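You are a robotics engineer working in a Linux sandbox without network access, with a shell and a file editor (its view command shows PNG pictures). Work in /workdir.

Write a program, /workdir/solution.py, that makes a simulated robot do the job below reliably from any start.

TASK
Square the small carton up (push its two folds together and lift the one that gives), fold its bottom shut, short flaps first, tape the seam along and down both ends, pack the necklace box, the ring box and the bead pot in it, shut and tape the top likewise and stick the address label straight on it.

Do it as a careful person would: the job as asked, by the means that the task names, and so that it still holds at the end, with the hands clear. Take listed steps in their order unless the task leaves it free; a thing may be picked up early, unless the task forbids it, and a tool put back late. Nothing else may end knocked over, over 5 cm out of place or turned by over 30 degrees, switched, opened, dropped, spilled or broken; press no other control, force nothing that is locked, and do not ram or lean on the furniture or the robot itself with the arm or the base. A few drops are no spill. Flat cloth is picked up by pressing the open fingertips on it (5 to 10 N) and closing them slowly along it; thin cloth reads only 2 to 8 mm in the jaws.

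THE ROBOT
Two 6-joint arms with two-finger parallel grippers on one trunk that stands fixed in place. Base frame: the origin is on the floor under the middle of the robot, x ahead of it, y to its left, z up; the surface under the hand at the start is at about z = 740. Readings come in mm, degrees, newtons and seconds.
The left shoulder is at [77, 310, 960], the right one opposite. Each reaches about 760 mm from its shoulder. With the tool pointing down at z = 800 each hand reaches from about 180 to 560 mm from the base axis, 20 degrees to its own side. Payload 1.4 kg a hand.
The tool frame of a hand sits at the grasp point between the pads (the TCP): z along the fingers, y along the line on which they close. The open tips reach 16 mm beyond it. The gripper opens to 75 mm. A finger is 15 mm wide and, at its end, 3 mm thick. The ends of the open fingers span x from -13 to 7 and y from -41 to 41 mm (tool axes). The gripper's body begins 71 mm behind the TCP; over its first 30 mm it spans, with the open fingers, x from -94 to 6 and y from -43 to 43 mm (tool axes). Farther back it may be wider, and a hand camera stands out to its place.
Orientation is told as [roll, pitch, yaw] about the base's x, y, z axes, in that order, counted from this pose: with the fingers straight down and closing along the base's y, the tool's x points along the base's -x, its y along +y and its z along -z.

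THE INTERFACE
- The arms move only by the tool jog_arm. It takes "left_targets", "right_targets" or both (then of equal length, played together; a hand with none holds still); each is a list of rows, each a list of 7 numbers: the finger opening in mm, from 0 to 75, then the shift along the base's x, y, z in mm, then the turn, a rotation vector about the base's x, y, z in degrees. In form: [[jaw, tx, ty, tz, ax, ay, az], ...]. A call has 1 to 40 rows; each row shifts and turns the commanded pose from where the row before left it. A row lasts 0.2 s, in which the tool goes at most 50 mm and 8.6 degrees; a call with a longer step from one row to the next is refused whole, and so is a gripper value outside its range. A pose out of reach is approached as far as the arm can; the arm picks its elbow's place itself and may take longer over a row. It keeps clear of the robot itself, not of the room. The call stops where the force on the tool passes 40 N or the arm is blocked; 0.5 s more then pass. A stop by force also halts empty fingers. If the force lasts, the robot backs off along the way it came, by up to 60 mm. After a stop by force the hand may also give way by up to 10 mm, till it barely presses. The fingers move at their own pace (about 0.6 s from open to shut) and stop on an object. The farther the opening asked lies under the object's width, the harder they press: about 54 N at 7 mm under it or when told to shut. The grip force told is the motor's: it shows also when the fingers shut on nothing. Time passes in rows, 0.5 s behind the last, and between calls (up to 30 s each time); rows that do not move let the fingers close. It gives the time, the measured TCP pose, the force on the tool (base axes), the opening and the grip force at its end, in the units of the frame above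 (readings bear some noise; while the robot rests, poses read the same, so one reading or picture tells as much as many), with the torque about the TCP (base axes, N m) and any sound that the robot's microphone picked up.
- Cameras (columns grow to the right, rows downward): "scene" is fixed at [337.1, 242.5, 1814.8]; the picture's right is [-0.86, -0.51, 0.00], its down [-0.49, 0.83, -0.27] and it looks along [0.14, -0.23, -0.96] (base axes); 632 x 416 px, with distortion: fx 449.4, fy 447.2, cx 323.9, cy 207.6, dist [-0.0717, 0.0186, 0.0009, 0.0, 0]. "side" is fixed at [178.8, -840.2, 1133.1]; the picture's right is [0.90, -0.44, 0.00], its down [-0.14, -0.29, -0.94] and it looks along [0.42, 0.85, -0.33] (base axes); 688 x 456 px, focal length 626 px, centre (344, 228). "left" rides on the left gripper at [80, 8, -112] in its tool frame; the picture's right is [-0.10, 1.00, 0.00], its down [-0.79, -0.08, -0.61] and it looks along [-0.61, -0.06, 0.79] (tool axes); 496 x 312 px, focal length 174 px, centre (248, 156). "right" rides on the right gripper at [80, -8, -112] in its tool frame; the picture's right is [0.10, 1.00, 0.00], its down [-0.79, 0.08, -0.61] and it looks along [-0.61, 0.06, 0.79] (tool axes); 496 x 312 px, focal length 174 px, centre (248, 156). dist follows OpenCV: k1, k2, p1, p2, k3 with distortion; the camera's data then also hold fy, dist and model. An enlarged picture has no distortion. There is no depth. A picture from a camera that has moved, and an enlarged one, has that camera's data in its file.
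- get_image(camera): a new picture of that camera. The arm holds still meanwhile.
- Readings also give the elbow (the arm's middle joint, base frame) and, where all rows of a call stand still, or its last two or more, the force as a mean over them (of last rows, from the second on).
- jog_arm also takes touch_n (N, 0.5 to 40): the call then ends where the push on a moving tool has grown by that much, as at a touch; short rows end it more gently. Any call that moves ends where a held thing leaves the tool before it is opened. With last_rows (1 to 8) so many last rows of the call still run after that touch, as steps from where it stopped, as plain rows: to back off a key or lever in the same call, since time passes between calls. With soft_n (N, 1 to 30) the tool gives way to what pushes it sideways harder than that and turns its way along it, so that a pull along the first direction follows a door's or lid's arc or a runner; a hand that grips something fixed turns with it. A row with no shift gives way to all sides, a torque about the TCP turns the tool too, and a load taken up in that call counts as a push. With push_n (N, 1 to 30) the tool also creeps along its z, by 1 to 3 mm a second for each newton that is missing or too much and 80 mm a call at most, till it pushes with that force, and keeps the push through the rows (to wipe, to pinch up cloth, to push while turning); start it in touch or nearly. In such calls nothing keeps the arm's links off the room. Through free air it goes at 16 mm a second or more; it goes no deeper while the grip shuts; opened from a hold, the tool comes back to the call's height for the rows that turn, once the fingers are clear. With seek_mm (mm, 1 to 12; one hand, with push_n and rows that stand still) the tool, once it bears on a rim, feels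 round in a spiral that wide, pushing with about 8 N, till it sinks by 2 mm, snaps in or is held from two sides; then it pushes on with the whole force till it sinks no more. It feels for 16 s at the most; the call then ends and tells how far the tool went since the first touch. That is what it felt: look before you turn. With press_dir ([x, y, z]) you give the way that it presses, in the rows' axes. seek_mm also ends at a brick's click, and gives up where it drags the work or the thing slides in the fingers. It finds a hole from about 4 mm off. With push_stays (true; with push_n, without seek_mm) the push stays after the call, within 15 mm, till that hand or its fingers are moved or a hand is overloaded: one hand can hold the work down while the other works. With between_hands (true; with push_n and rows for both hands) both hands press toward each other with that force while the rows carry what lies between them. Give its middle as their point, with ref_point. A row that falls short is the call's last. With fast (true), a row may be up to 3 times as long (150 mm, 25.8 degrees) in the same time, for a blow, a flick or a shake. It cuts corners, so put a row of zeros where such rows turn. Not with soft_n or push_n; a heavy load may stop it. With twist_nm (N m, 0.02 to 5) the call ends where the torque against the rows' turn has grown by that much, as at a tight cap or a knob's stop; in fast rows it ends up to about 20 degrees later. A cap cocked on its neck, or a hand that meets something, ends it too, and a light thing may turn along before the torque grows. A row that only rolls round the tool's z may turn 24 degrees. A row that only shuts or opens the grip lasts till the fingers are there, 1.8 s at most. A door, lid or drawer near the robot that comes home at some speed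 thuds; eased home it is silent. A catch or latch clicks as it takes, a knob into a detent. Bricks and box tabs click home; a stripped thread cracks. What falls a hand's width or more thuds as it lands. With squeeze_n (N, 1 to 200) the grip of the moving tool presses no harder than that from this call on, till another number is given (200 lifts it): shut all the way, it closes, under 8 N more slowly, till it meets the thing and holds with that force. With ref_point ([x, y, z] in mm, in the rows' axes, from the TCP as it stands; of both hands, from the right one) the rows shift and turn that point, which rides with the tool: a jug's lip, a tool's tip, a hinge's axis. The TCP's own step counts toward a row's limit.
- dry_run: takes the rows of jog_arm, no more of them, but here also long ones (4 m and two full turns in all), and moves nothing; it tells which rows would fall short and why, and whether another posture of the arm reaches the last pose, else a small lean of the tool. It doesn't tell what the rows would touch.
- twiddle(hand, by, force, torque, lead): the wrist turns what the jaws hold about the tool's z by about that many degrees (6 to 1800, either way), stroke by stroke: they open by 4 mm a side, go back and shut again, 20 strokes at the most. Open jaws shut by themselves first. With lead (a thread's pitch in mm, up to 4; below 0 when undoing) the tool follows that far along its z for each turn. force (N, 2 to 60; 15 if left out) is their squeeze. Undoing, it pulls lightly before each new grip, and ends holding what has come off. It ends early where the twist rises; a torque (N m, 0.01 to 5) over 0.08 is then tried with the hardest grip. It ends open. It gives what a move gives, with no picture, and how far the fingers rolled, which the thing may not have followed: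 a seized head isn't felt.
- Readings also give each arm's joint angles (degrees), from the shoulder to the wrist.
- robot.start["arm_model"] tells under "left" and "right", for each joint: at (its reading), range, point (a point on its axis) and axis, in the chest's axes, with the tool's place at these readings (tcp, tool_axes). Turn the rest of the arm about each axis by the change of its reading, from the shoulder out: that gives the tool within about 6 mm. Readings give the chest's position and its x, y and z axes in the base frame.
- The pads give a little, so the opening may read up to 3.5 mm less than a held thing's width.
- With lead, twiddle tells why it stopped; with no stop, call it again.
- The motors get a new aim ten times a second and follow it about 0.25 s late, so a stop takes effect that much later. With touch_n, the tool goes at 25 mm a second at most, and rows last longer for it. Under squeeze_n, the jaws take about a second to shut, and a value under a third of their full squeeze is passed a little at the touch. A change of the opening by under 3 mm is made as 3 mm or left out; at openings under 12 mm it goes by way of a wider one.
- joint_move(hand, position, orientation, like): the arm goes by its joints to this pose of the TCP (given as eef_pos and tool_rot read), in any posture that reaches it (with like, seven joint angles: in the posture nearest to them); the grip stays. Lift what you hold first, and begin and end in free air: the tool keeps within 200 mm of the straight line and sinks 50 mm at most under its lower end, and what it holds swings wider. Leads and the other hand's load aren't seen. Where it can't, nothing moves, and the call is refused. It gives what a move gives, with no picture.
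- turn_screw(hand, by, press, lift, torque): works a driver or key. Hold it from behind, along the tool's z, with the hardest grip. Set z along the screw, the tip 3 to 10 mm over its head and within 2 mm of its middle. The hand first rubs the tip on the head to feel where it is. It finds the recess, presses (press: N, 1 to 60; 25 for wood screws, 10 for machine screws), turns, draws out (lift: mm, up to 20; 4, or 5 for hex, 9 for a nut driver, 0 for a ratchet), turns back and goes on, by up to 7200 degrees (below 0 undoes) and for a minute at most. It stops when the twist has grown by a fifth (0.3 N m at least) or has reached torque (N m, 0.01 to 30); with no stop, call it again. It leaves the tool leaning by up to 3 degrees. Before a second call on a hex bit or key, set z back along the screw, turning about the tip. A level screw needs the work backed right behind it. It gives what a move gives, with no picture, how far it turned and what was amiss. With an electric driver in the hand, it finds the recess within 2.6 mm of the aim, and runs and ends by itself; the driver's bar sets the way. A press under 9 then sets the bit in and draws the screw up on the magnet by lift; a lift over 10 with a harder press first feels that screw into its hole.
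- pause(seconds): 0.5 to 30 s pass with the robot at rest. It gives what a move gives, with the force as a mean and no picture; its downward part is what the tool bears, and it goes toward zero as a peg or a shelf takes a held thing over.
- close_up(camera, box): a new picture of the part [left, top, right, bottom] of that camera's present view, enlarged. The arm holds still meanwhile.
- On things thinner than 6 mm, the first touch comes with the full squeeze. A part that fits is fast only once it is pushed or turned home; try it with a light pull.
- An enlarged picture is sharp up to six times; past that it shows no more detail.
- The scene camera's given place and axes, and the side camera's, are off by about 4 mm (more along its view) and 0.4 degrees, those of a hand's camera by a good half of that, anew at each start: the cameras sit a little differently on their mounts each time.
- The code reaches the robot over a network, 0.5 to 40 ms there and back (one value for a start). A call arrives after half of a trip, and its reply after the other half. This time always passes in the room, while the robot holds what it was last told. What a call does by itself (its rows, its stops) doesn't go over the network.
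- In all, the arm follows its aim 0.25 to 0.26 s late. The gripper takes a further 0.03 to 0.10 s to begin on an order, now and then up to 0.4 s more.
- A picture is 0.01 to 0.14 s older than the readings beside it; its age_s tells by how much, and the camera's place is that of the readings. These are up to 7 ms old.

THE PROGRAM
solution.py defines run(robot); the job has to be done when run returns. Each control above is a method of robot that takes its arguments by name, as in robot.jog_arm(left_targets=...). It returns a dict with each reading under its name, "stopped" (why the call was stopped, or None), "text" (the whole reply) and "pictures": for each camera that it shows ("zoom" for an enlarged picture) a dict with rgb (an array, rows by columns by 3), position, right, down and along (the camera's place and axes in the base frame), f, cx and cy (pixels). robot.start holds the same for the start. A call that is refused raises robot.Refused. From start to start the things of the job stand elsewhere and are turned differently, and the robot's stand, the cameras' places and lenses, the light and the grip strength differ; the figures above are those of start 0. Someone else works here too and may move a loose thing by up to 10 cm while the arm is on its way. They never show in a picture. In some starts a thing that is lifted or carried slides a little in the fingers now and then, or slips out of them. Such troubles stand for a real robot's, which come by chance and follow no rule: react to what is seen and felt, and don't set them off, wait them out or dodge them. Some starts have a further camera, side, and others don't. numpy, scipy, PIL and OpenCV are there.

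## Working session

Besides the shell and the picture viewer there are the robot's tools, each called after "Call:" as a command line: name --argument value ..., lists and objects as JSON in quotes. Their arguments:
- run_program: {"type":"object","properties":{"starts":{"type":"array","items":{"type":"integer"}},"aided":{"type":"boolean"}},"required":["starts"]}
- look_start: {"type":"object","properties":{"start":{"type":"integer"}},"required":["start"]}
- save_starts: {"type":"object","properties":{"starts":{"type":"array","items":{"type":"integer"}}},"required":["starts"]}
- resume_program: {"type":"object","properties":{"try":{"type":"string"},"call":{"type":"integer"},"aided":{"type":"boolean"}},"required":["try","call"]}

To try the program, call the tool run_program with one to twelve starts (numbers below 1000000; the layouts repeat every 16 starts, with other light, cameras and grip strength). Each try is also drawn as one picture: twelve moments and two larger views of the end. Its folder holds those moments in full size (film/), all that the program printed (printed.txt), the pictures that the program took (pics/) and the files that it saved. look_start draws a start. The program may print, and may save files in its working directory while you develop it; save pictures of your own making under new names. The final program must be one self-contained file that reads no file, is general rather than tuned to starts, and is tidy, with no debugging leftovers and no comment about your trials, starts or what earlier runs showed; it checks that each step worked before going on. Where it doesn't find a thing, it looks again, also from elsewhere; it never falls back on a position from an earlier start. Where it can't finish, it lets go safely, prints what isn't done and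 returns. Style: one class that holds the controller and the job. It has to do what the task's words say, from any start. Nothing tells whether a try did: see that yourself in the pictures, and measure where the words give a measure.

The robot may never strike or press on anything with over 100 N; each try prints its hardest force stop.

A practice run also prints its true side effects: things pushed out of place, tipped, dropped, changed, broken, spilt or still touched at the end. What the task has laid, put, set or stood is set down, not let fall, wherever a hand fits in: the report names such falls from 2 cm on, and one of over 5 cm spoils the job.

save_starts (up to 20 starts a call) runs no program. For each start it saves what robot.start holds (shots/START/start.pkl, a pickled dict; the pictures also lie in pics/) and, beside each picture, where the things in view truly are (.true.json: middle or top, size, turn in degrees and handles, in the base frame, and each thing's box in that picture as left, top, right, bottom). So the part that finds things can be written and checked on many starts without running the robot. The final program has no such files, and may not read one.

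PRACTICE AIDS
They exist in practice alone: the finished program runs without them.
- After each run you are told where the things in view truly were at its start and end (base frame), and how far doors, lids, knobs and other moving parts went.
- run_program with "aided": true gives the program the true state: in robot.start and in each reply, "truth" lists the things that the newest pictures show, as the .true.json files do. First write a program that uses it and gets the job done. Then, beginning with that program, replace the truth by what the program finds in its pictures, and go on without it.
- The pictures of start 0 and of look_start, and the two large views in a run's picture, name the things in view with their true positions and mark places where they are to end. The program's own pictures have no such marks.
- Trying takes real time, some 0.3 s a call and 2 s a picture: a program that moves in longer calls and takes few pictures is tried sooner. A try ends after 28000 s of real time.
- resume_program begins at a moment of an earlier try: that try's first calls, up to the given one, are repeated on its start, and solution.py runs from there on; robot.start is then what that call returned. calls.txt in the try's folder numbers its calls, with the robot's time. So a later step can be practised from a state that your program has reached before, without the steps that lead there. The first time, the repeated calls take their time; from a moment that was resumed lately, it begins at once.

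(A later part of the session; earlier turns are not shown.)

```bash
cd /workdir; cat src/40_square.py src/50_carton.py
```

```text
    # ---------------------------------------------------------------- squaring the carton up

    @staticmethod
    def flat_points(pose):
        return placed([grid(np.linspace(-102, 242, 13), np.linspace(-122, 122, 9), (8,))], *pose)[0]

    @staticmethod
    def folds(pose, swings, slope=35.5):
        """The ways of squaring up: fingertips at the near fold, one at the far fold, and that fold between two of them.

        The tips slope so that, with one corner on the table, another one meets the fold between its two walls."""
        seam, Q = level(pose[2]), turn(Z, pose[2] + 90)
        R = Q @ turn(Z, -swings[1]) @ turn(X, slope) @ DOWN @ turn(Z, -58)
        heel, upper = vec(7, -40.5, 16), vec(7, 37.5, 16)
        near, aside = vec(*pose[:2], TABLE) - seam * 112 - Q[:, 0] * 16, Q[:, 0] * (Q[:, 0] @ R @ (NIB - upper) - 20)

        def stop(along=0.0, down=0.0, up=0.0, lean=35, back=0.0):
            tool = Q @ turn(Z, swings[0]) @ turn(X, -lean) @ DOWN
            return touch(near + Z * (up + 3.5) - seam * back, tool, 0, seam * along - Z * down, vec(0, -3, 16))

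        def edge(force=0.0, down=0.0, up=0.0, back=0.0):
            span = aside + seam * np.sqrt(341 ** 2 - up ** 2) + Z * (up + R[2] @ (NIB - heel))
            return touch(near + span + seam * back, R, 75, -unit(span) * force - Z * down, NIB)

        def notch(angle, along=0.0, down=0.0, off=NONE):
            span = aside + seam * (204 + 140 * cos(angle) + 12 * max(0, -cos(angle) / sin(angle)))
            way = touch(near + span + off + Z * (7 + 140 * sin(angle) - R[2] @ (upper - NIB)), R, 75, -unit(span) * along, NIB)
            return way._replace(force=way.force - Z * down, torque=way.torque + touch(NONE, R, 75, -Z * down, upper).torque)

        return stop, edge, notch

    def swings(self, pose, need):
        """How far each hand has to swing round its fold to square a carton up there; None if one of them can't."""
        def ease(hand, swing):
            stop, edge, notch = self.folds(pose, (swing, swing))
            ways = {"left": [stop(), stop(up=60), *(stop(lean=48, up=up, back=0.65 * up) for up in (0, 25, 50))],
                    "right": [edge(back=24), edge(up=50, back=24), notch(65), notch(135)]}
            return self.ease(hand, ways[hand], FIXED)

        found = [next((swing for swing in options if ease(hand, swing) > need), None)
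                 for hand, options in (("left", (0, 10, 20)), ("right", range(16, 49, 8)))]
        return None if None in found else found

    def work_place(self):
        """Poses through which the flat carton can slide to a place where both hands can square it up."""
        start = self.poses["flat carton"]
        goals = sorted(grid(range(430, 501, 10), range(-210, -69, 10), range(-92, -67, 4)),
                       key=lambda goal: norm((goal - (456, -140, -84)) * vec(1, 0.6, 2)))
        first = self.gap(self.flat_points(start), FIXED)
        for need, goal in [(3.5, start)] * bool((np.abs(start - (460, -140, -81)) <= (35, 70, 13)).all()) + list(product((8, 6, 4), goals)):
            if self.gap(self.flat_points(goal), FIXED) < 2 * need or not self.swings(goal, need):
                continue
            for detour in sorted(grid((-50, 0, 50), (-50, 0, 50), (0,)), key=norm):
                path = [start + (goal - start) * s + detour * sin(180 * s) for s in np.linspace(0, 1, 13)]
                if all(self.gap(self.flat_points(pose), FIXED) > min(first - 1, 8) for pose in path):
                    return path
        raise Trouble("there is no room to square the carton up")

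    def drag(self, path, pull):
        """Slide the flat carton through some poses, with the fingertips of both hands pressed on it."""
        half = path[len(path) // 2]
        towards = turn(Z, -half[2]) @ unit(vec(60, 300, 0) - vec(*half[:2], 0) - 70 * level(half[2]))
        lines, tools = {}, {}
        for hand, side in SIDE.items():
            spot = vec(70, 0, 0) + side * 100 * towards
            lines[hand] = [placed([spot + Z * np.interp(spot[0], (-100, 40), (6, 11))], *pose)[0] for pose in path]
            facing = unit(vec(60, 300 * side, 0) - lines[hand][0] * vec(1, 1, 0))
            tools[hand] = self.reaching(hand, [*lines[hand], lines[hand][0] + Z * 60, lines[hand][-1] + Z * 60], grasp_axes(facing, -8))

        def ways(k, up=0.0, press=0.0, pull=0.0):
            return [touch(line[k] + Z * up, tools[hand], 0, unit(line[max(k, 1)] - line[max(k, 1) - 1] + Z * 1e-3) * pull - Z * press)
                    for hand, line in lines.items()]

        self.approach(*ways(0, 60))
        self.move(*ways(0, 12), speed=100)
        self.move(*ways(0, 0, 6), speed=30, rest=1)
        self.move(*zip(*[ways(k, 0, 6, pull) for k in range(len(path))]), speed=70, rest=1)
        self.move(*zip(ways(-1, 0, 4), ways(-1, 4), ways(-1, 60)), speed=100)
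        self.know("flat carton", path[-1])

    def make_room(self):
        """Put the goods out of the way and slide the flat carton to the place of work."""
        for attempt in range(6):
            path = self.work_place()
            goal = path[-1]
            zone = [self.flat_points(pose) for pose in path[::2]] + placed([grid((-190, -150, -110), range(-80, 81, 20), (8,))], *goal)
            self.clear_away(np.vstack([*zone, WORK]))
            self.park("left")
            self.measure_flat()
            if norm(self.poses["flat carton"] - path[0]) > 8:
                continue
            if norm(goal - path[0]) < 4:
                return
            strokes = int(abs(goal[2] - path[0][2]) / 45) + 1
            self.drag(path[:int(np.ceil(12 / strokes)) + 1], 2.4 + 0.4 * attempt)
            self.park("left", "right")
            self.measure_flat(); log('dragged', path[0], goal, self.poses["flat carton"])
        raise Trouble("the flat carton can't be slid into place")

    def square_up(self):
        """Push the carton's two folds together, harder and harder, and lift the one that gives."""
        self.make_room()
        pose = self.poses["flat carton"]
        stop, edge, notch = self.folds(pose, self.swings(pose, 6) or self.swings(pose, 2))

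        def span():
            return norm(self.tip("left") - self.tip("right", NIB))

        self.approach(stop(up=60), edge(up=50, back=24))
        self.move(stop(up=8), edge(up=8, back=24), speed=100, rest=1)
        self.move(stop(0, 6), edge(0, 2.5, back=24), speed=25)
        self.move([stop(3, 6), stop(7, 6), stop(7, 6)], [edge(7, 2), edge(10), edge(10, up=25)], speed=35, rest=1)
        flat = span(); log('flat', flat)
        if abs(flat - 337) > 10:
            raise Trouble("the folds weren't caught")
        self.know("carton", (*pose[:2] - 2 * level(pose[2])[:2], pose[2], 90, 9, 0, 0, 0, 0, 0))
        for force in (23, 28, 33):
            self.move(stop(0.8 * force, 6), edge(force, up=28), speed=60, rest=2)
            self.move([stop(11, 6), stop(7, 6)], [edge(15, up=52), notch(45, 8, 1)], speed=80, rest=1); log('span', force, span())
            if flat - span() > 9:
                break
        if not 9 < flat - span() < 45:
            raise Trouble("the fold didn't give")
        self.bend_over(stop, notch, level(pose[2]))

    def reopen(self):
        """Square up a carton that has sunk back part of the way."""
        x, y, yaw, _, skewed = self.poses["carton"][:5]
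        seam = level(yaw)
        pose = vec(x, y, yaw) - (72 * sin(skewed) + 4) * seam
        stop, _, notch = self.folds(pose, self.swings(pose, 2) or (0, 24))
        self.approach(stop(up=60), notch(90 - skewed, off=Z * 4 + seam * 45))
        self.move([stop(up=8), stop(0, 6)], [notch(90 - skewed, off=seam * gap) for gap in (30, 15)], speed=60, rest=1)
        self.move([stop(3, 6), stop(7, 6)], [notch(90 - skewed, 3), notch(max(90 - skewed, 45), 8, 1)], speed=50, rest=1)
        self.expect(x=pose[0], y=pose[1], skewed=9)
        self.bend_over(stop, notch, seam)

    def bend_over(self, stop, notch, seam):
        """Bend the walls so far past upright that they spring back to about square."""
        self.move([stop(4, 6, lean=lean) for lean in (38, 44, 48)], [notch(*step) for step in ((65, 5, 3), (88, 3.5, 5), (105, 2, 7))], speed=45)
        self.go("left", [stop(lean=48), stop(lean=48, up=160, back=104)])
        self.go("right", [notch(120, 0.5, 7), notch(135, 0, 7)], speed=80, rest=2)
        self.go("right", [notch(120, 0, 2), notch(105, 0, 1), notch(90), notch(78, off=Z * 4), notch(78, off=Z * 60 + seam * 25)], speed=70)

    # ---------------------------------------------------------------- handling the opened carton

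    def frame(self):
        """The point on the table under the carton's middle, the seam's direction, and the direction across it."""
        x, y, yaw = self.poses["carton"][:3]
        return vec(x, y, TABLE), level(yaw), level(yaw + 90)

    def expect(self, **changes):
        """Note what a step should have changed on the carton."""
        names = ("x", "y", "yaw", "tilt", "skewed", "left", "right", "near", "far", "lower")
        self.know("carton", [changes.get(name, value) for name, value in zip(names, self.poses["carton"])])

    def unfolded(self):
        """The upper flaps that are still to be folded, in their order."""
        return [name for name, (k, folded) in FLAPS.items() if self.poses["carton"][k] < folded]

    def with_flaps(self, view, pose):
        """The standing carton's pose, with those upper flaps corrected whose edges are not where they should be."""
        steps = np.hypot(*[cv2.morphologyEx(tone, cv2.MORPH_GRADIENT, np.ones((3, 3))) for tone in (view.light, 2 * view.red)])
        evidence, pose = (ramp(steps, 0, 0.2) - 0.5) * view.free, pose.copy()
        for name, (k, folded) in reversed(FLAPS.items()):
            if (self.seams, name) not in self.creased or name in SIDE and pose[7:9].max() > 15:
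                continue
            angles = np.arange(-8, 97 if k < 7 else 61, 4)
            scores = vec(*[evidence[carton_edges(view, (*pose[:k], angle, *pose[k + 1:]))].sum() for angle in angles])
            expected, doubt = (angles >= folded, 5) if pose[k] >= folded else (np.abs(angles - pose[k]) < 9, 60)
            if scores.max() > scores[expected].max() + doubt:
                pose[k] = angles[scores.argmax()]
        return pose

    def measure(self):
        """Measure the carton with the scene camera; of the states that it may be in, take the one that fits best."""
        expected = self.poses["carton"]
        view = self.overview(vec(*expected[:2], TABLE + 100), 700)

        def match(guess, within=170):
            spread = (12, 12, 5, 0, 2 if self.seams or guess[6] > 45 else 8)
            return self.locate("carton", [view], guess, within, spread, turns=30, but=("flat carton",))

        pose, misfit = match(expected)
        shut = 90 * bool(self.seams)
        others = []
        if self.former is not None and np.abs(self.former - expected)[[3, 7, 9]].max() > 45:
            others += [match(self.former)]
        if misfit > 0.1:
            others += [match((*expected[:3], 90, 0, *[shut] * 4, 0)), match((*expected[:3], 0, 0, 0, 0, 0, 0, shut))]
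        for other, worse in others:
            if worse < misfit - 0.015:
                log('   other', other, round(worse, 3), 'against', pose, round(misfit, 3))
                pose, misfit = other, worse
        if "flat carton" in self.poses:
            flat, worse = self.locate("flat carton", [view], self.poses["flat carton"], 130, turns=30, but=("carton",))
            self.know("flat carton", flat if worse < misfit else None)
            if worse < misfit:
                return self.know("carton", None)
        if not pose[3] and pose[7] < 80 and ((seen := self.with_flaps(view, pose)) != pose).any():
            log('   flaps', seen, 'against', pose)
            pose, misfit = match(seen, 0)
        self.misfit = misfit
        if misfit > 0.3:
            raise Trouble("the carton isn't seen in any state that it should be in")
        self.know("carton", pose)

    def stand(self):
        """Pinch a long flap and stand the carton at its place; one that lies on its side is tipped on to its far end."""
        x, y, yaw, tilt, skewed = self.poses["carton"][:5]
        goal, lower = FOLDING[bool(self.seams)], 90 * bool(self.seams)
        skews = (skewed, 0) if self.seams else (-skewed if tilt else skewed, -18)        # a standing carton springs back further

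        def pinch(slant, swing, along, share=0.0, jaw=0.0, back=0.0, up=0.0):
            angle, skew = 90 - tilt * (1 - share), np.interp(share, (0, 1), skews)
            *place, course = vec(x, y, yaw) + (goal - (x, y, yaw)) * share
            seam, across = level(course), level(course + 90)
            middle = vec(*place, TABLE + up + 73 * cos(angle) + (52 + 70 * cos(lower)) * sin(angle))
            flap = -across * (102 + back) + Z * (72 * cos(skew) + 0.1 * back) - seam * (along + 72 * sin(skew))
            R = turn(-seam, angle + slant * (1 - share)) @ axes(cos(swing) * across + sin(swing) * seam, across)
            return touch(middle + turn(-seam, angle) @ flap, R, jaw, at=vec(0, 0, 12))

        def room(grip):
            return min(self.ease("left", [pinch(*grip), pinch(*grip, back=50), pinch(*grip, 0.35, up=25)]), 6)

        grip = max(((slant, swing, along) for along, swing in product((30, 0), (60, 66))
                    for slant in (range(15, 43, 3) if tilt else (0, -8, 8))), key=room); log('pinch', grip, room(grip))
        if room(grip) < 2:
            return self.slide(LYING if tilt else goal)
        pinch = partial(pinch, *grip)
        self.travel("left", pinch(0, 50, 50))
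        self.confirm()
        self.go("left", pinch(0, 50), speed=100, rest=1)
        self.go("left", pinch(0), rest=4)
        if self.width("left") < 1:
            raise Trouble("the flap wasn't caught")
        self.go("left", [pinch(share, up=np.interp(share, (0, 0.2, 1), (10, 25, 20))) for share in np.linspace(0, 1, 7)], speed=120)
        self.go("left", pinch(1)._replace(force=-2 * Z), speed=30, rest=2)
        self.expect(x=goal[0], y=goal[1], yaw=goal[2], tilt=0, skewed=skews[1], left=0, right=0, near=0, far=-3, lower=lower)
        self.go("left", pinch(1, 50), rest=2)
        self.go("left", pinch(1, 50, 70))

    def rim(self):
        """The middle of the carton's upper face, once that is shut."""
        return self.frame()[0] + Z * (106.5 + 69 * cos(self.poses["carton"][-1]))

    def fold_short(self, hand):
        """Fold the short flap on a hand's side in, so far that it stays there; the other hand backs the opposite wall."""
        middle, seam, across = self.rim() - Z * 7, *self.frame()[1:]
        other, inward = OTHER[hand], seam * SIDE[hand]
        hinge = (seam * 101.7 + across * 14) * SIDE[hand]
        tools = {"left": axes(turn(seam, 20) @ (seam * sin(30) - Z * cos(30)), -across),
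                 "right": axes(turn(seam, 32) @ (-seam * sin(3) - Z * cos(3)), -across)}

        def ways(angle, force=0.0, gap=0.0, up=0.0):
            along, onto = inward * sin(angle) + Z * cos(angle), inward * cos(angle) - Z * sin(angle)
            level_force = force * max(cos(angle), 0)
            fold = touch(middle - hinge + along * (59 if force else 55) - onto * 3 + Z * up, tools[hand], 36,
                         onto * force - Z * 0.3 * level_force, vec(0, -18 * np.sign(tools[hand][:, 1] @ inward), 16))
            back = touch(middle + hinge + inward * (5 + gap) + Z * (1.3 * up - 14), tools[other], 0, -inward * level_force)
            return (fold, back) if hand == "left" else (back, fold)

        self.approach(*ways(-15, gap=18, up=60))
        self.move(*ways(-15, gap=18), speed=100, rest=1)
        self.creased.add((self.seams, hand))
        steps = ((0, 1), (10, 3.5), (20, 5.5), (30, 6), (45, 6), (60, 6), (75, 6), (90, 6), (105, 5), (118, 5), (129, 6))
        self.move(*zip(*[ways(*step) for step in steps]), speed=40, rest=1)
        if self.strayed(hand):
            raise Trouble("the flap isn't felt under the finger")
        self.expect(skewed=0, **{hand: 70})
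        self.move(*zip(*[ways(angle, gap=12) for angle in (120, 100, 80, 60, 40)], ways(30, gap=12, up=50)), speed=80)

    def fold_long(self, name):
        """Pinch the far or the near long flap and fold it; the right hand keeps the short ones under the first."""
        middle, seam, across = self.rim(), *self.frame()[1:]
        side, start = 1 if name == "far" else -1, max(self.poses["carton"][FLAPS[name][0]], 0)

        def hold(up, along=55, roll=0, down=0.0, aside=12):
            R = turn(across, roll) @ axes(turn(seam, 33) @ -Z, -across)
            return touch(middle + seam * along - across * aside + Z * up, R, 75, -Z * down, vec(0, 39 * np.sign(R[:, 1] @ seam), 16))

        def pinch(angle, jaw=0.0, down=0.0, twist=0.0, back=0.0):
            T, forward = turn(seam, side * angle), -Z * cos(72) + seam * sin(72)
            point = middle - Z * 3.5 + side * across * 70 - seam * 82 + T @ (Z * 54 + side * across * 2 - forward * back)
            way = touch(point, T @ axes(forward, -Z), jaw, -Z * down, at=vec(0, 0, 12))
            return way._replace(torque=way.torque + side * seam * twist)

        def bend(*steps, **options):
            self.go("left", [pinch(max(angle, start), 0, *push) for angle, *push in steps], speed=60, spin=30, **options)
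            log('bend', steps[-1], self.width("left"), self.pose("left")[0] - self.way["left"].p, turn_vector(self.pose("left")[1] @ self.way["left"].R.T))
            if not 1 < self.width("left") < 4.5 or self.strayed("left"):
                raise Trouble("the flap is jammed or has slipped out")

        self.approach(pinch(start, 45, back=60), hold(110) if side == 1 else self.way["right"])
        self.go("left", pinch(start, 45), speed=100, rest=1)
        self.go("left", pinch(start), rest=3)
        if self.width("left") < 1:
            raise Trouble("the flap wasn't caught")
        self.creased.add((self.seams, name))
        if side == 1:       # one finger takes the right flap down, and only then can the other one reach over the left flap
            bend((0, 4.5))
            self.go("right", [hold(45, roll=22), hold(0, 54, 22, 2), hold(0, 38, 22, 1)], speed=70)
            along = 38 - np.clip((self.tip("right") - self.way["right"].p - self.way["right"].R @ TIP) @ seam, 0, 12)
            self.go("right", [hold(0, along, 22, 1), hold(-4, along, 8), hold(-10, 38)], speed=70)
        bend((0, 7), (15, 7, 0.3), (30, 5, 0.15))
        bend((45, 5))
        if side == 1:
            self.go("right", hold(110, 39, aside=30))
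            self.park("right")
        bend((60, 5), (84, 4.5), rest=2)
        self.expect(left=85, right=85, **{name: 38})
        self.go("left", [pinch(60, 0, 3), pinch(42)])
        self.go("left", pinch(42, 34), rest=1)
        self.go("left", pinch(42, 34, back=45))

    def axle(self, path, half):
        """How two fingertips on opposite walls take the axle between them through some points, each with a yaw.

        Gives how much room that leaves, and the hands' ways for a point, a yaw, a gap to the walls and a force."""
        body = np.vstack(hand_parts(0)) - TIP
        body = body[body[:, 2] < 0] / norm(body[body[:, 2] < 0])[:, None]

        def way(hand, R, point, yaw, gap=0.0, force=0.0):
            inward, R = level(yaw) * SIDE[hand], turn(Z, yaw) @ R
            return touch(point - inward * (half + gap), R, 0, inward * force, max(TIPS, key=lambda at: inward @ R @ at))

        def tool(hand):
            def slope(R):           # by how many degrees the hand keeps off the wall
                return -np.degrees((SIDE[hand] * body @ R[0]).max())

            def merit(R):
                ways = [way(hand, R, *path[k], 20) for k in (0, 2, -1)]
                points = np.vstack([self.hand_points(hand, *way[:3]) for way in ways])
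                free = min(outside(points, block) - wanted for block, wanted in zip(ROOM, (8, 0, 40)))
                return min(self.ease(hand, ways, self.others("carton")), free, slope(R))

            options = [axes(level(90 - 90 * SIDE[hand] + swing) * cos(pitch) - Z * sin(pitch), Z) @ turn(Z, roll)
                       for swing, pitch, roll in product(range(-60, 31, 6), (15, 25, 35, 45), range(0, 360, 15))]
            return max(((merit(R), R) for R in options if slope(R) > 4), key=lambda option: option[0])

        rooms, tools = zip(*map(tool, SIDE))
        return min(rooms), lambda *where: [way(hand, R, *where) for hand, R in zip(SIDE, tools)]

    def carry(self, options, force):
        """Move the carton between two fingertips; the options are paths for the axle, each with half of its length."""
        found = []
        for path, half in options:
            found.append((*self.axle(path, half), path))
            if found[-1][0] > 5:
                break
        room, ways, path = max(found, key=lambda option: option[0]); log('axle', len(found), room)
        self.approach(*ways(*path[0], 22))
        self.move(*ways(*path[0], 8), speed=80)
        self.move(*ways(*path[0], 0, force), speed=30, rest=1)
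        self.move(*zip(*[ways(*step, 0, force) for step in path]), speed=50, rest=1)
        self.move(*zip(ways(*path[-1]), ways(*path[-1], 22)), speed=70)

    def slide(self, goal):
        """Slide the carton to a place, by its ends or else by its long walls."""
        height, holds = self.rim()[2] - 55, ((0, -25, 103.5), (-90, 0, 73.5), (-90, -50, 73.5), (0, 20, 103.5))
        if self.poses["carton"][3]:
            height, holds = TABLE + 65, ((0, 0, 103.5), (0, -30, 103.5), (0, 30, 103.5))
        line = np.linspace(self.poses["carton"][:3], goal, 5)
        self.carry([([(vec(x, y, height) + aside * level(yaw + swing + 90), yaw + swing) for x, y, yaw in line], half)
                    for swing, aside, half in holds], 5)
        self.expect(x=goal[0], y=goal[1], yaw=goal[2])

    def roll_over(self):
        """Lift the carton, which stands on its open flaps, by an axle near its front, and let it swing down on its back."""
        middle, _, across = self.frame()
        yaw = self.poses["carton"][2]
        path = ((-43, 120), (-43, 150), (-43, 190), (-35, 188), (-10, 177), (20, 163), (45, 148), (60, 132), (65, 113))
        self.carry([([(middle + across * forward + Z * up, yaw) for forward, up in path], 103.5)], 8)
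        self.know("carton", (*(middle + across * 70)[:2], yaw, 90, 0, 90, 90, 90, 90, 0))
```

```bash
cd /workdir; cat src/55_pack.py src/60_tape.py
```

```text
    def pack(self, name):
        """Set one of the goods on the carton's floor with the right hand; the left one brings it within reach."""
        stow = GOODS[name]

        def grip(pose):
            return self.grips("right", name, pose, stow.depth, (stow.tilt,), (stow.offset,))[0]

        def plan(pose):
            room, way = grip(pose)
            if room < 1:
                raise Trouble(f"the {name} is out of reach")
            return way, way.p + way.R @ TIP - vec(*pose[:2], TABLE)

        def spots(pose):
            return [goal for goal in self.shared_spots(name, pose)[:90] if grip(goal)[0] > 8]

        if grip(self.poses[name])[0] < 4:
            if len(spots(self.poses[name])) < 8:
                self.clear_away(HANDOVER, but=name)
            self.shift(name, spots)
        self.park("left")
        height = self.pick("right", name, plan)[2]
        self.go("right", self.shifted("right", Z * 12), speed=60)
        middle, seam, across = self.frame()
        along = stow.along - stow.side * stow.offset

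        def way(up, aside, lean, jaw=0.0):
            point = middle + seam * along + across * aside + Z * (8 + height + up)
            return touch(point, grasp_axes(stow.side * seam, stow.tilt, stow.side * lean), jaw)

        path = ((192, 8, 16), (140, 8, 10), (90, 0.3 * stow.across, 2), (38, 0.4 * stow.across, 0),
                *((up, stow.across, stow.lean) for up in (33, 8)))
        self.travel("right", way(*path[0]), upright=True)
        self.confirm()
        self.go("right", way(*path[1]), speed=70)
        for _ in range(3):
            self.go("right", [way(*step) for step in path[2:]], speed=70, rest=1)
            self.go("right", way(0, *path[-1][1:])._replace(force=-Z), speed=30, rest=1)
            miss = self.tip("right") - self.way["right"].p - self.way["right"].R @ TIP; log('down', along, miss @ np.column_stack([seam, across, Z]))
            if miss[2] < 9:
                break
            self.go("right", [way(*step) for step in path[:1:-1]], speed=70)
            along -= 6 * np.sign(miss @ seam)           # the hand sits on a flap's edge, and its fingers swing to that side
        else:
            raise Trouble(f"the {name} doesn't get down to the carton's floor")
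        jaw = self.width("right") + 10
        self.let_go("right", jaw)
        self.go("right", [way(*step, jaw) for step in path[::-1]], speed=90)
        if not self.packed_in(name):
            raise Trouble(f"the {name} isn't seen in the carton")

    def packed_in(self, name):
        """Look into the carton for one of the goods, and note it if it is there."""
        x, y, yaw = self.poses["carton"][:3]
        kind, stow = KINDS[name], GOODS[name]
        view = self.look_at("right", vec(x, y, TABLE + 40), 300, heights=(82, 88))
        floor, mouth = placed([grid((-100, 100), (-70, 70), (z,)) for z in (8, 175)], x, y, yaw)

        def shape(pose, name=name):
            return [part + Z * 8 for part in KINDS[name].shape(pose)]

        others = [grown(part, 3) for other, pose in self.packed.items() for part in shape(pose, other)]
        known = view.free & (silhouette(view, [mouth]) > 0) & (silhouette(view, others) == 0)
        sight = view, kind.colour(view) * (1 - card_colour(view)), known
        place = placed([vec(stow.along, stow.across, 0)], x, y, yaw)[0][:2]
        guesses = [search(sight, shape, (*place, yaw, tilt), yaw + np.arange(-45, 46 + tilt, 15), [floor]) for tilt in (0, 90)]
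        pose, _, misfit = min((fit([sight], shape, guess, (12, 12, 6)) for guess in guesses), key=lambda found: found[2])
        log('inside', name, (pose[:3] - (x, y, yaw)) @ turn(Z, yaw), pose[3], misfit)
        if misfit < 0.5:
            self.packed[name] = pose
        return misfit < 0.5

    def recover(self, name):
        """Find a thing that has slipped out of the hand: in the open carton, or else on the table."""
        if not (name in GOODS and self.seams and self.poses["carton"][-1] and self.packed_in(name)):
            self.park("right")
            self.hunt(name)

    # ---------------------------------------------------------------- the tape gun
    # A grip is the tool's pose in the gun's frame.

    @staticmethod
    def gun_grip(slant, side, along, roll=0):
        """A grip from above across the handle; if the gun is rolled off its plate, the fingers keep behind that."""
        return vec(along - 22, 0, 30) if roll else vec(along, 9, 30), turn(X, -roll) @ axes(vec(sin(slant), cos(slant), 0), side * X)

    @staticmethod
    def gun_way(grip, roller, G, push=NONE, weight=4.7, jaw=0.0):
        """The way that brings the gun's frame to a pose, bears its weight and pushes with the roller."""
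        p = roller + G @ grip[0]
        torque = np.cross(roller - p, push) + np.cross(roller + G @ vec(-130, 0, 45) - p, weight * Z)
        return Way(p, G @ grip[1], jaw, push + weight * Z, torque / 1000)

    def gun_ease(self, grip, pose):
        """How easily the gun is taken up or laid down with a grip."""
        way = self.gun_way(grip, *gun_frame(pose), jaw=55)
        if self.hand_points("right", *way[:3])[:, 2].min() < TABLE:
            return -1
        ways, others = [way._replace(p=way.p + by) for by in (NONE, 70 * Z, -60 * way.R[:, 2])], self.others("tape gun")
        return min(self.ease("right", ways, others), self.gap(spine("right", self.joints("right", ways[2]))[14:], others) - 55)

    def gun_ready(self, pose, need=4):
        """Whether the gun would lie out of the carton's way, and so that it can be taken up for taping."""
        return not pose[3] and pose[1] < -482 - 7 * need and self.gun_ease(self.gun_grip(*TAPING_GRIP), pose) > need

    def ready_place(self, home):
        """Such a pose that is near the gun's own place."""
        changes = sorted(map(np.array, product((0, -25, -50, 25), range(-175, 51, 25), range(-90, 91, 5), (0,), (0,))), key=norm)
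        return next((home + change for change in changes if self.gun_ready(home + change, 9)), home)

    def hold_gun(self, grip):
        self.grip = grip
        self.held["right"] = (np.vstack([part[::1 + len(part) // 20] for part in GUN[2:5]]) - grip[0]) @ grip[1]

    def lift_gun(self, plan):
        """Grip the gun and lift it; plan(pose) gives the grip and where it is to go, or None. Gives its pose and that goal."""
        def way(pose):
            if not (planned := plan(pose)):
                raise Trouble("the tape gun has been moved")
            return self.gun_way(planned[0], *gun_frame(pose), weight=0, jaw=55), planned[1]

        goal = self.pick("right", "tape gun", way)
        pose = self.taken["right"][1]
        self.gun_home = pose.copy() if self.gun_home is None else self.gun_home
        (roller, G), (p, R) = gun_frame(pose), self.pose("right")
        lean = nearest(heading((R[:, 1] @ G)[1:]), 0, 90)           # the handle settles flat between the pads
        self.hold_gun(((p - roller) @ G, turn(X, -lean) @ G.T @ R))
        self.go("right", self.gun_way(self.grip, *gun_frame(pose, 30)), speed=60)
        return pose, goal

    def follow_gun(self):
        """See with the hand's camera whether the gun has slid in the fingers, and go on with the grip as it is now."""
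        view, (p, R) = self.look("right"), self.pose("right")
        free = silhouette(view, [p + grown(part, 5) @ R.T for part in hand_parts(self.width("right"))[:3]]) == 0

        def slid(change):
            return self.grip[0] + change[:3], turn(change[3:]) @ self.grip[1]

        def shape(change):
            place, T = slid(change)
            return [p + (part - place) @ T @ R.T for part in GUN]

        change = np.zeros(6)
        for blurs in (10, 7, 4), (4, 2, 1):
            sight = view, gun_colour(view), free & (silhouette(view, shape(change)) > 0)
            change, _, misfit = fit([sight], shape, change, (10, 6, 2, 1, 1, 6), blurs, shades=KINDS["tape gun"].shades)
        log('      t#in hand', change, misfit, (shape(change)[2] - shape(0 * change)[2]).mean(axis=0) @ R @ self.grip[1].T)
        change[2:5] = 0
        if misfit < 0.1 and norm(shape(change)[2] - shape(0 * change)[2]).max() > 8:
            self.hold_gun(slid(change)); log('SLID', change, misfit)

    def carry_gun(self, *poses):
        """Carry the heavy gun close over the table through some poses, unless something is in the way."""
        poses = np.array(poses)
        poses[:, 2] = nearest(poses[:, 2], 140 if self.grip[1][0, 0] > 0 else -40)       # the turn that the wrist can make
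        line = [pose for a, b in zip(poses, poses[1:]) for pose in np.linspace(a, b, int(norm((b - a) / (40, 40, 8, 8, 8))) + 2)[1:]]
        *via, goal = [self.gun_way(self.grip, *gun_frame(pose, 30)) for pose in line or poses]
        self.travel("right", goal, via=via)

    def lay_gun(self, *poses):
        """Carry the gun through some poses and let go of it in the last one."""
        pose = poses[-1]
        self.carry_gun(*poses)
        self.follow_gun()
        self.go("right", self.gun_way(self.grip, *gun_frame(pose, 10)), speed=60)
        self.go("right", self.gun_way(self.grip, *gun_frame(pose), weight=1), speed=25, rest=1)
        self.let_go("right", 55)
        self.know("tape gun", (*pose[:3], *min(KINDS["tape gun"].rests, key=lambda rest: abs(nearest(rest[0] - pose[3], 0)))))
        self.go("right", self.shifted("right", -60 * self.way["right"].R[:, 2]), speed=80)

    def gun_plan(self, place, pose):
        """A grip and a goal that bring the gun to the pose place(home), or as far towards it as the wrist allows.

        One that has fallen with its plate up is first stood on its edge."""
        if pose[3]:
            places = sorted(grid((430, 490, 550), (-480, -540, -600), pose[2] + np.arange(-160, 181, 20)), key=lambda at: norm(at - pose[:3]))
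            goals = [vec(*at, roll, -8) for roll in (270, 262) for at in places]
            goals = [goal for goal in goals if self.vacant("tape gun", goal, 50) and self.vacant("tape gun", self.toppled(goal, 1), 40)]
        else:
            goal = place(pose if self.gun_home is None else self.gun_home)
            goals = [goal + vec(0, 0, short, 0, 0) for short in sorted(range(-160, 181, 20), key=abs)]
        for need in 7, 2:
            grips = [grip for grip in (self.gun_grip(*style, pose[3]) for style in GUN_GRIPS) if self.gun_ease(grip, pose) > need]
            for goal, grip in product(goals, grips):
                if self.gun_ease(grip, goal) > need:
                    return grip, goal
        return None

    def fingertips(self, *points):
        """Tool axes with which the right hand's fingertips reach some points, having brought them over the first."""
        R = self.reaching("right", [*points, points[0] + Z * 60], grasp_axes(unit((vec(60, -300, 0) - points[0]) * vec(1, 1, 0)), -8))
        self.travel("right", touch(points[0] + Z * 60, R))
        return R

    @staticmethod
    def toppled(pose, side):
        """Where a gun that stands on its edge comes to lie, if it falls on its plate (side 1) or the other way."""
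        return vec(*pose[:2] + side * 85 * gun_frame(pose)[1][:2, 1], pose[2], *KINDS["tape gun"].rests[side < 0])

    def topple_gun(self):
        """Push the gun off its edge, on to its plate if there is room for that."""
        pose = self.poses["tape gun"]
        side = max((1, -1), key=lambda side: self.vacant("tape gun", self.toppled(pose, side), 0))
        top, push = gun(pose)[4].mean(axis=0) + Z * 38, side * gun_frame(pose)[1][:, 1]
        points = top - push * 60, top + push * 35, top + push * 35 + Z * 60
        R = self.fingertips(*points)
        self.go("right", [touch(point, R) for point in points], speed=60)
        self.know("tape gun", self.toppled(pose, side))

    def tow_gun(self, plan):
        """Press the fingertips on the gun and drag it to where there is a plan for it."""
        pose, others = self.poses["tape gun"], self.others("tape gun")
        roller, G = gun_frame(pose)
        top = vec(*(roller + G @ vec(-130, 0, 45))[:2], np.vstack(gun(pose))[:, 2].max())

        def gap(shift):
            return self.gap(np.vstack(gun(pose)) + shift, others)

        places = sorted(grid(range(350, 591, 40), range(-630, -269, 40), (0,)), key=lambda place: norm(place[:2] - GUN_ROUTE[0][:2]))
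        for shift in (place - vec(*pose[:2], 0) for place in places):
            goal = pose + vec(*shift, 0, 0)
            if self.vacant("tape gun", goal, 40) and min(map(gap, np.linspace(NONE, shift))) > min(gap(NONE) - 1, 20) and plan(goal):
                break
        else:
            raise Trouble("the tape gun is out of reach")
        log('tow', pose, goal)
        R = self.fingertips(top, top + shift)
        self.go("right", [touch(top + Z * 10, R), touch(top, R, 0, -6 * Z)], speed=40, rest=1)
        self.go("right", [touch(top + by, R, 0, 3.5 * unit(shift + 1e-3) - 6 * Z) for by in (NONE, shift)], speed=60, rest=1)
        self.know("tape gun", goal)
        self.go("right", [touch(top + shift, R, 0, -6 * Z), touch(top + shift, R), touch(top + shift + Z * 50, R)], speed=60)

    def move_gun(self, place):
        """Bring the gun one step nearer to lying in the pose place(home)."""
        plan, pose = partial(self.gun_plan, place), self.poses["tape gun"]
        if abs(pose[3]) == 90:
            self.topple_gun()
        elif plan(pose):
            self.lay_gun(*self.lift_gun(plan))
        else:
            self.tow_gun(plan)
        self.park("right")
        self.hunt("tape gun", self.poses["tape gun"])

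    def tape_seam(self):
        """Lay the tape up the right end, along the seam and down the left end, while the left hand holds the carton."""
        middle, seam, across = self.rim(), *self.frame()[1:]
        aside = 0.0

        def roller(along, up, pitch, push=0.0, down=0.0):
            G = np.column_stack([seam * cos(pitch) - Z * sin(pitch), across, seam * sin(pitch) + Z * cos(pitch)])
            return self.gun_way(self.grip, middle + seam * along + across * aside + Z * up, G, seam * push - Z * down)

        def run(*step, left=None, speed=40):
            """Move the gun; gives where the roller has got to, and steers it back to the seam."""
            nonlocal aside
            self.follow_gun()
            self.move(left, roller(*step), speed=speed, rest=1)
            p, R = self.pose("right")
            along, off, up = (p - R @ self.grip[1].T @ self.grip[0] - middle) @ np.column_stack([seam, across, Z])
            aside = np.clip(aside - 0.4 * off, -10, 10); self.note_tape(f'{vec(*step)} {aside:.1f}', vec(along, off, up))
            return along, up

        def hold(up, jaw, down=0.0, brace=0.0, off=0.0, lean=0.0):
            R = turn(seam, -lean) @ axes(seam * sin(41) - Z * cos(41), -seam)
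            return touch(middle + seam * 10 + across * off + Z * up, R, jaw, seam * brace - Z * down)

        def beside(up, down=0.0, brace=0.0):
            R = turn(seam, -44) @ turn(across, -28) @ turn(Z, -21) @ axes(-Z, -seam)
            return touch(middle - seam * 28 + across * 52 + Z * up, R, 0, seam * brace - Z * down)

        self.travel("left", hold(85, 75, off=11, lean=14))
        route = [self.lift_gun(lambda pose: self.gun_ready(pose, 1) and (self.gun_grip(*TAPING_GRIP), None))[0], *GUN_ROUTE]
        self.carry_gun(*route, vec(*(middle + seam * 207)[:2], heading(seam) + 270, 0, 90))
        self.follow_gun()
        self.approach(hold(85, 75, off=11, lean=14), roller(155, -46, 92))
        self.go("left", [hold(59, 75, off=11, lean=14), hold(59, 75, lean=14), hold(46, 75),      # one finger outside each flap
                         hold(20, 75, 6), hold(12, 50, 8), hold(0, 40, 15)], speed=50, rest=2)
        run(135, -46, 92)
        run(122, -46, 92)
        run(115.5, -46, 92, speed=25)
        run(115.5, -46, 92, -5, left=hold(0, 40, 15, 2))
        wall = run(115.5, -18, 90, -5, -1)[0]
        for up, push in ((-11, 3.5), (-5, 3), *((up, 2.5) for up in range(0, 33, 4))):
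            reached = run(wall, up, 88, -push, -1, left=hold(0, 40, 15, 0.4 * push))[0]
            if reached < wall - 16:
                break
        aside = 0.0
        run(min(reached, wall - 20), 12, 88, -1, 4, left=hold(0, 40, 15, 1))
        run(60, 12, 88, -1, 8)
        self.go("left", [hold(0, 40), hold(30, 40), beside(30)], speed=100)
        self.go("left", [beside(5), beside(0, 14)], speed=40, rest=1)
        for along, pitch in ((30, 79), (0, 70), (-30, 59), (-55, 50)):
            run(along, 12, pitch, -1, 9)
        reached, top = run(-74, 12, 36, -1, 7)
        for along in range(-82, -140, -5):
            reached, up = run(along, 12, 36, -1, 6 if reached > -92 else 4.5)
            if up < top - 9:
                break
        aside = 0.0
        run(-115.5, -12, 36, 1.5, 1)
        run(-115.5, -14, 36, 6.5, 1, left=beside(0, 14, -2.5))
        run(-115.5, -29, 38, 6.5, 1)
        run(-115.5, -44, 42, 6.5, 1)
        run(-115.5, -44, 55, 5, 1)
        run(-115.5, -44, 55, left=beside(0, 14))
        run(-145, -44, 55)
        self.go("left", [beside(0), beside(40)], speed=100)
        self.expect(left=90, right=90, near=90, far=90)
        self.park("left")
        self.carry_gun(route[-1])
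        self.lay_gun(*route[::-1])

    def tape(self):
        """Tape the seam that is up, and look whether the tape lies along all of it and down both ends."""
        self.tape_seam()
        self.park("right")
        self.measure()
        middle, seam, across = self.rim(), *self.frame()[1:]

        def taped(view, line):
            """Tape is redder than the card beside it, or brighter where it shines."""
            sheet = line[:, None] + across * vec(-56, -48, -8, 0, 8, 48, 56)[:, None]
            red, light = (np.median(tone[:, 2:5], axis=1) - np.median(tone[:, (0, 1, 5, 6)], axis=1)
                          for tone in (sample(view, view.red, sheet), sample(view, view.light, sheet)))
            log('tape', ((red + 0.25 * np.maximum(light, 0)) * 100).round().astype(int))
            return (red + 0.25 * np.maximum(light, 0) < 0.03).sum() < 2

        whole = taped(self.overview(middle, 330), middle + seam * np.arange(-96, 97, 8)[:, None])
        for hand, side in SIDE.items():
            edge = middle - side * seam * 104
            view = self.look_at(hand, edge - Z * 30, 200, lambda way: 3 * side * (way.p + way.R @ LENS) @ seam, heights=(15, 25, 35, 45))
            whole &= taped(view, edge - Z * np.arange(9, 31, 3)[:, None])
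            self.park(hand)
        if not whole:
            raise Trouble("the tape doesn't cover the seam and both ends")
        self.seams += 1
```

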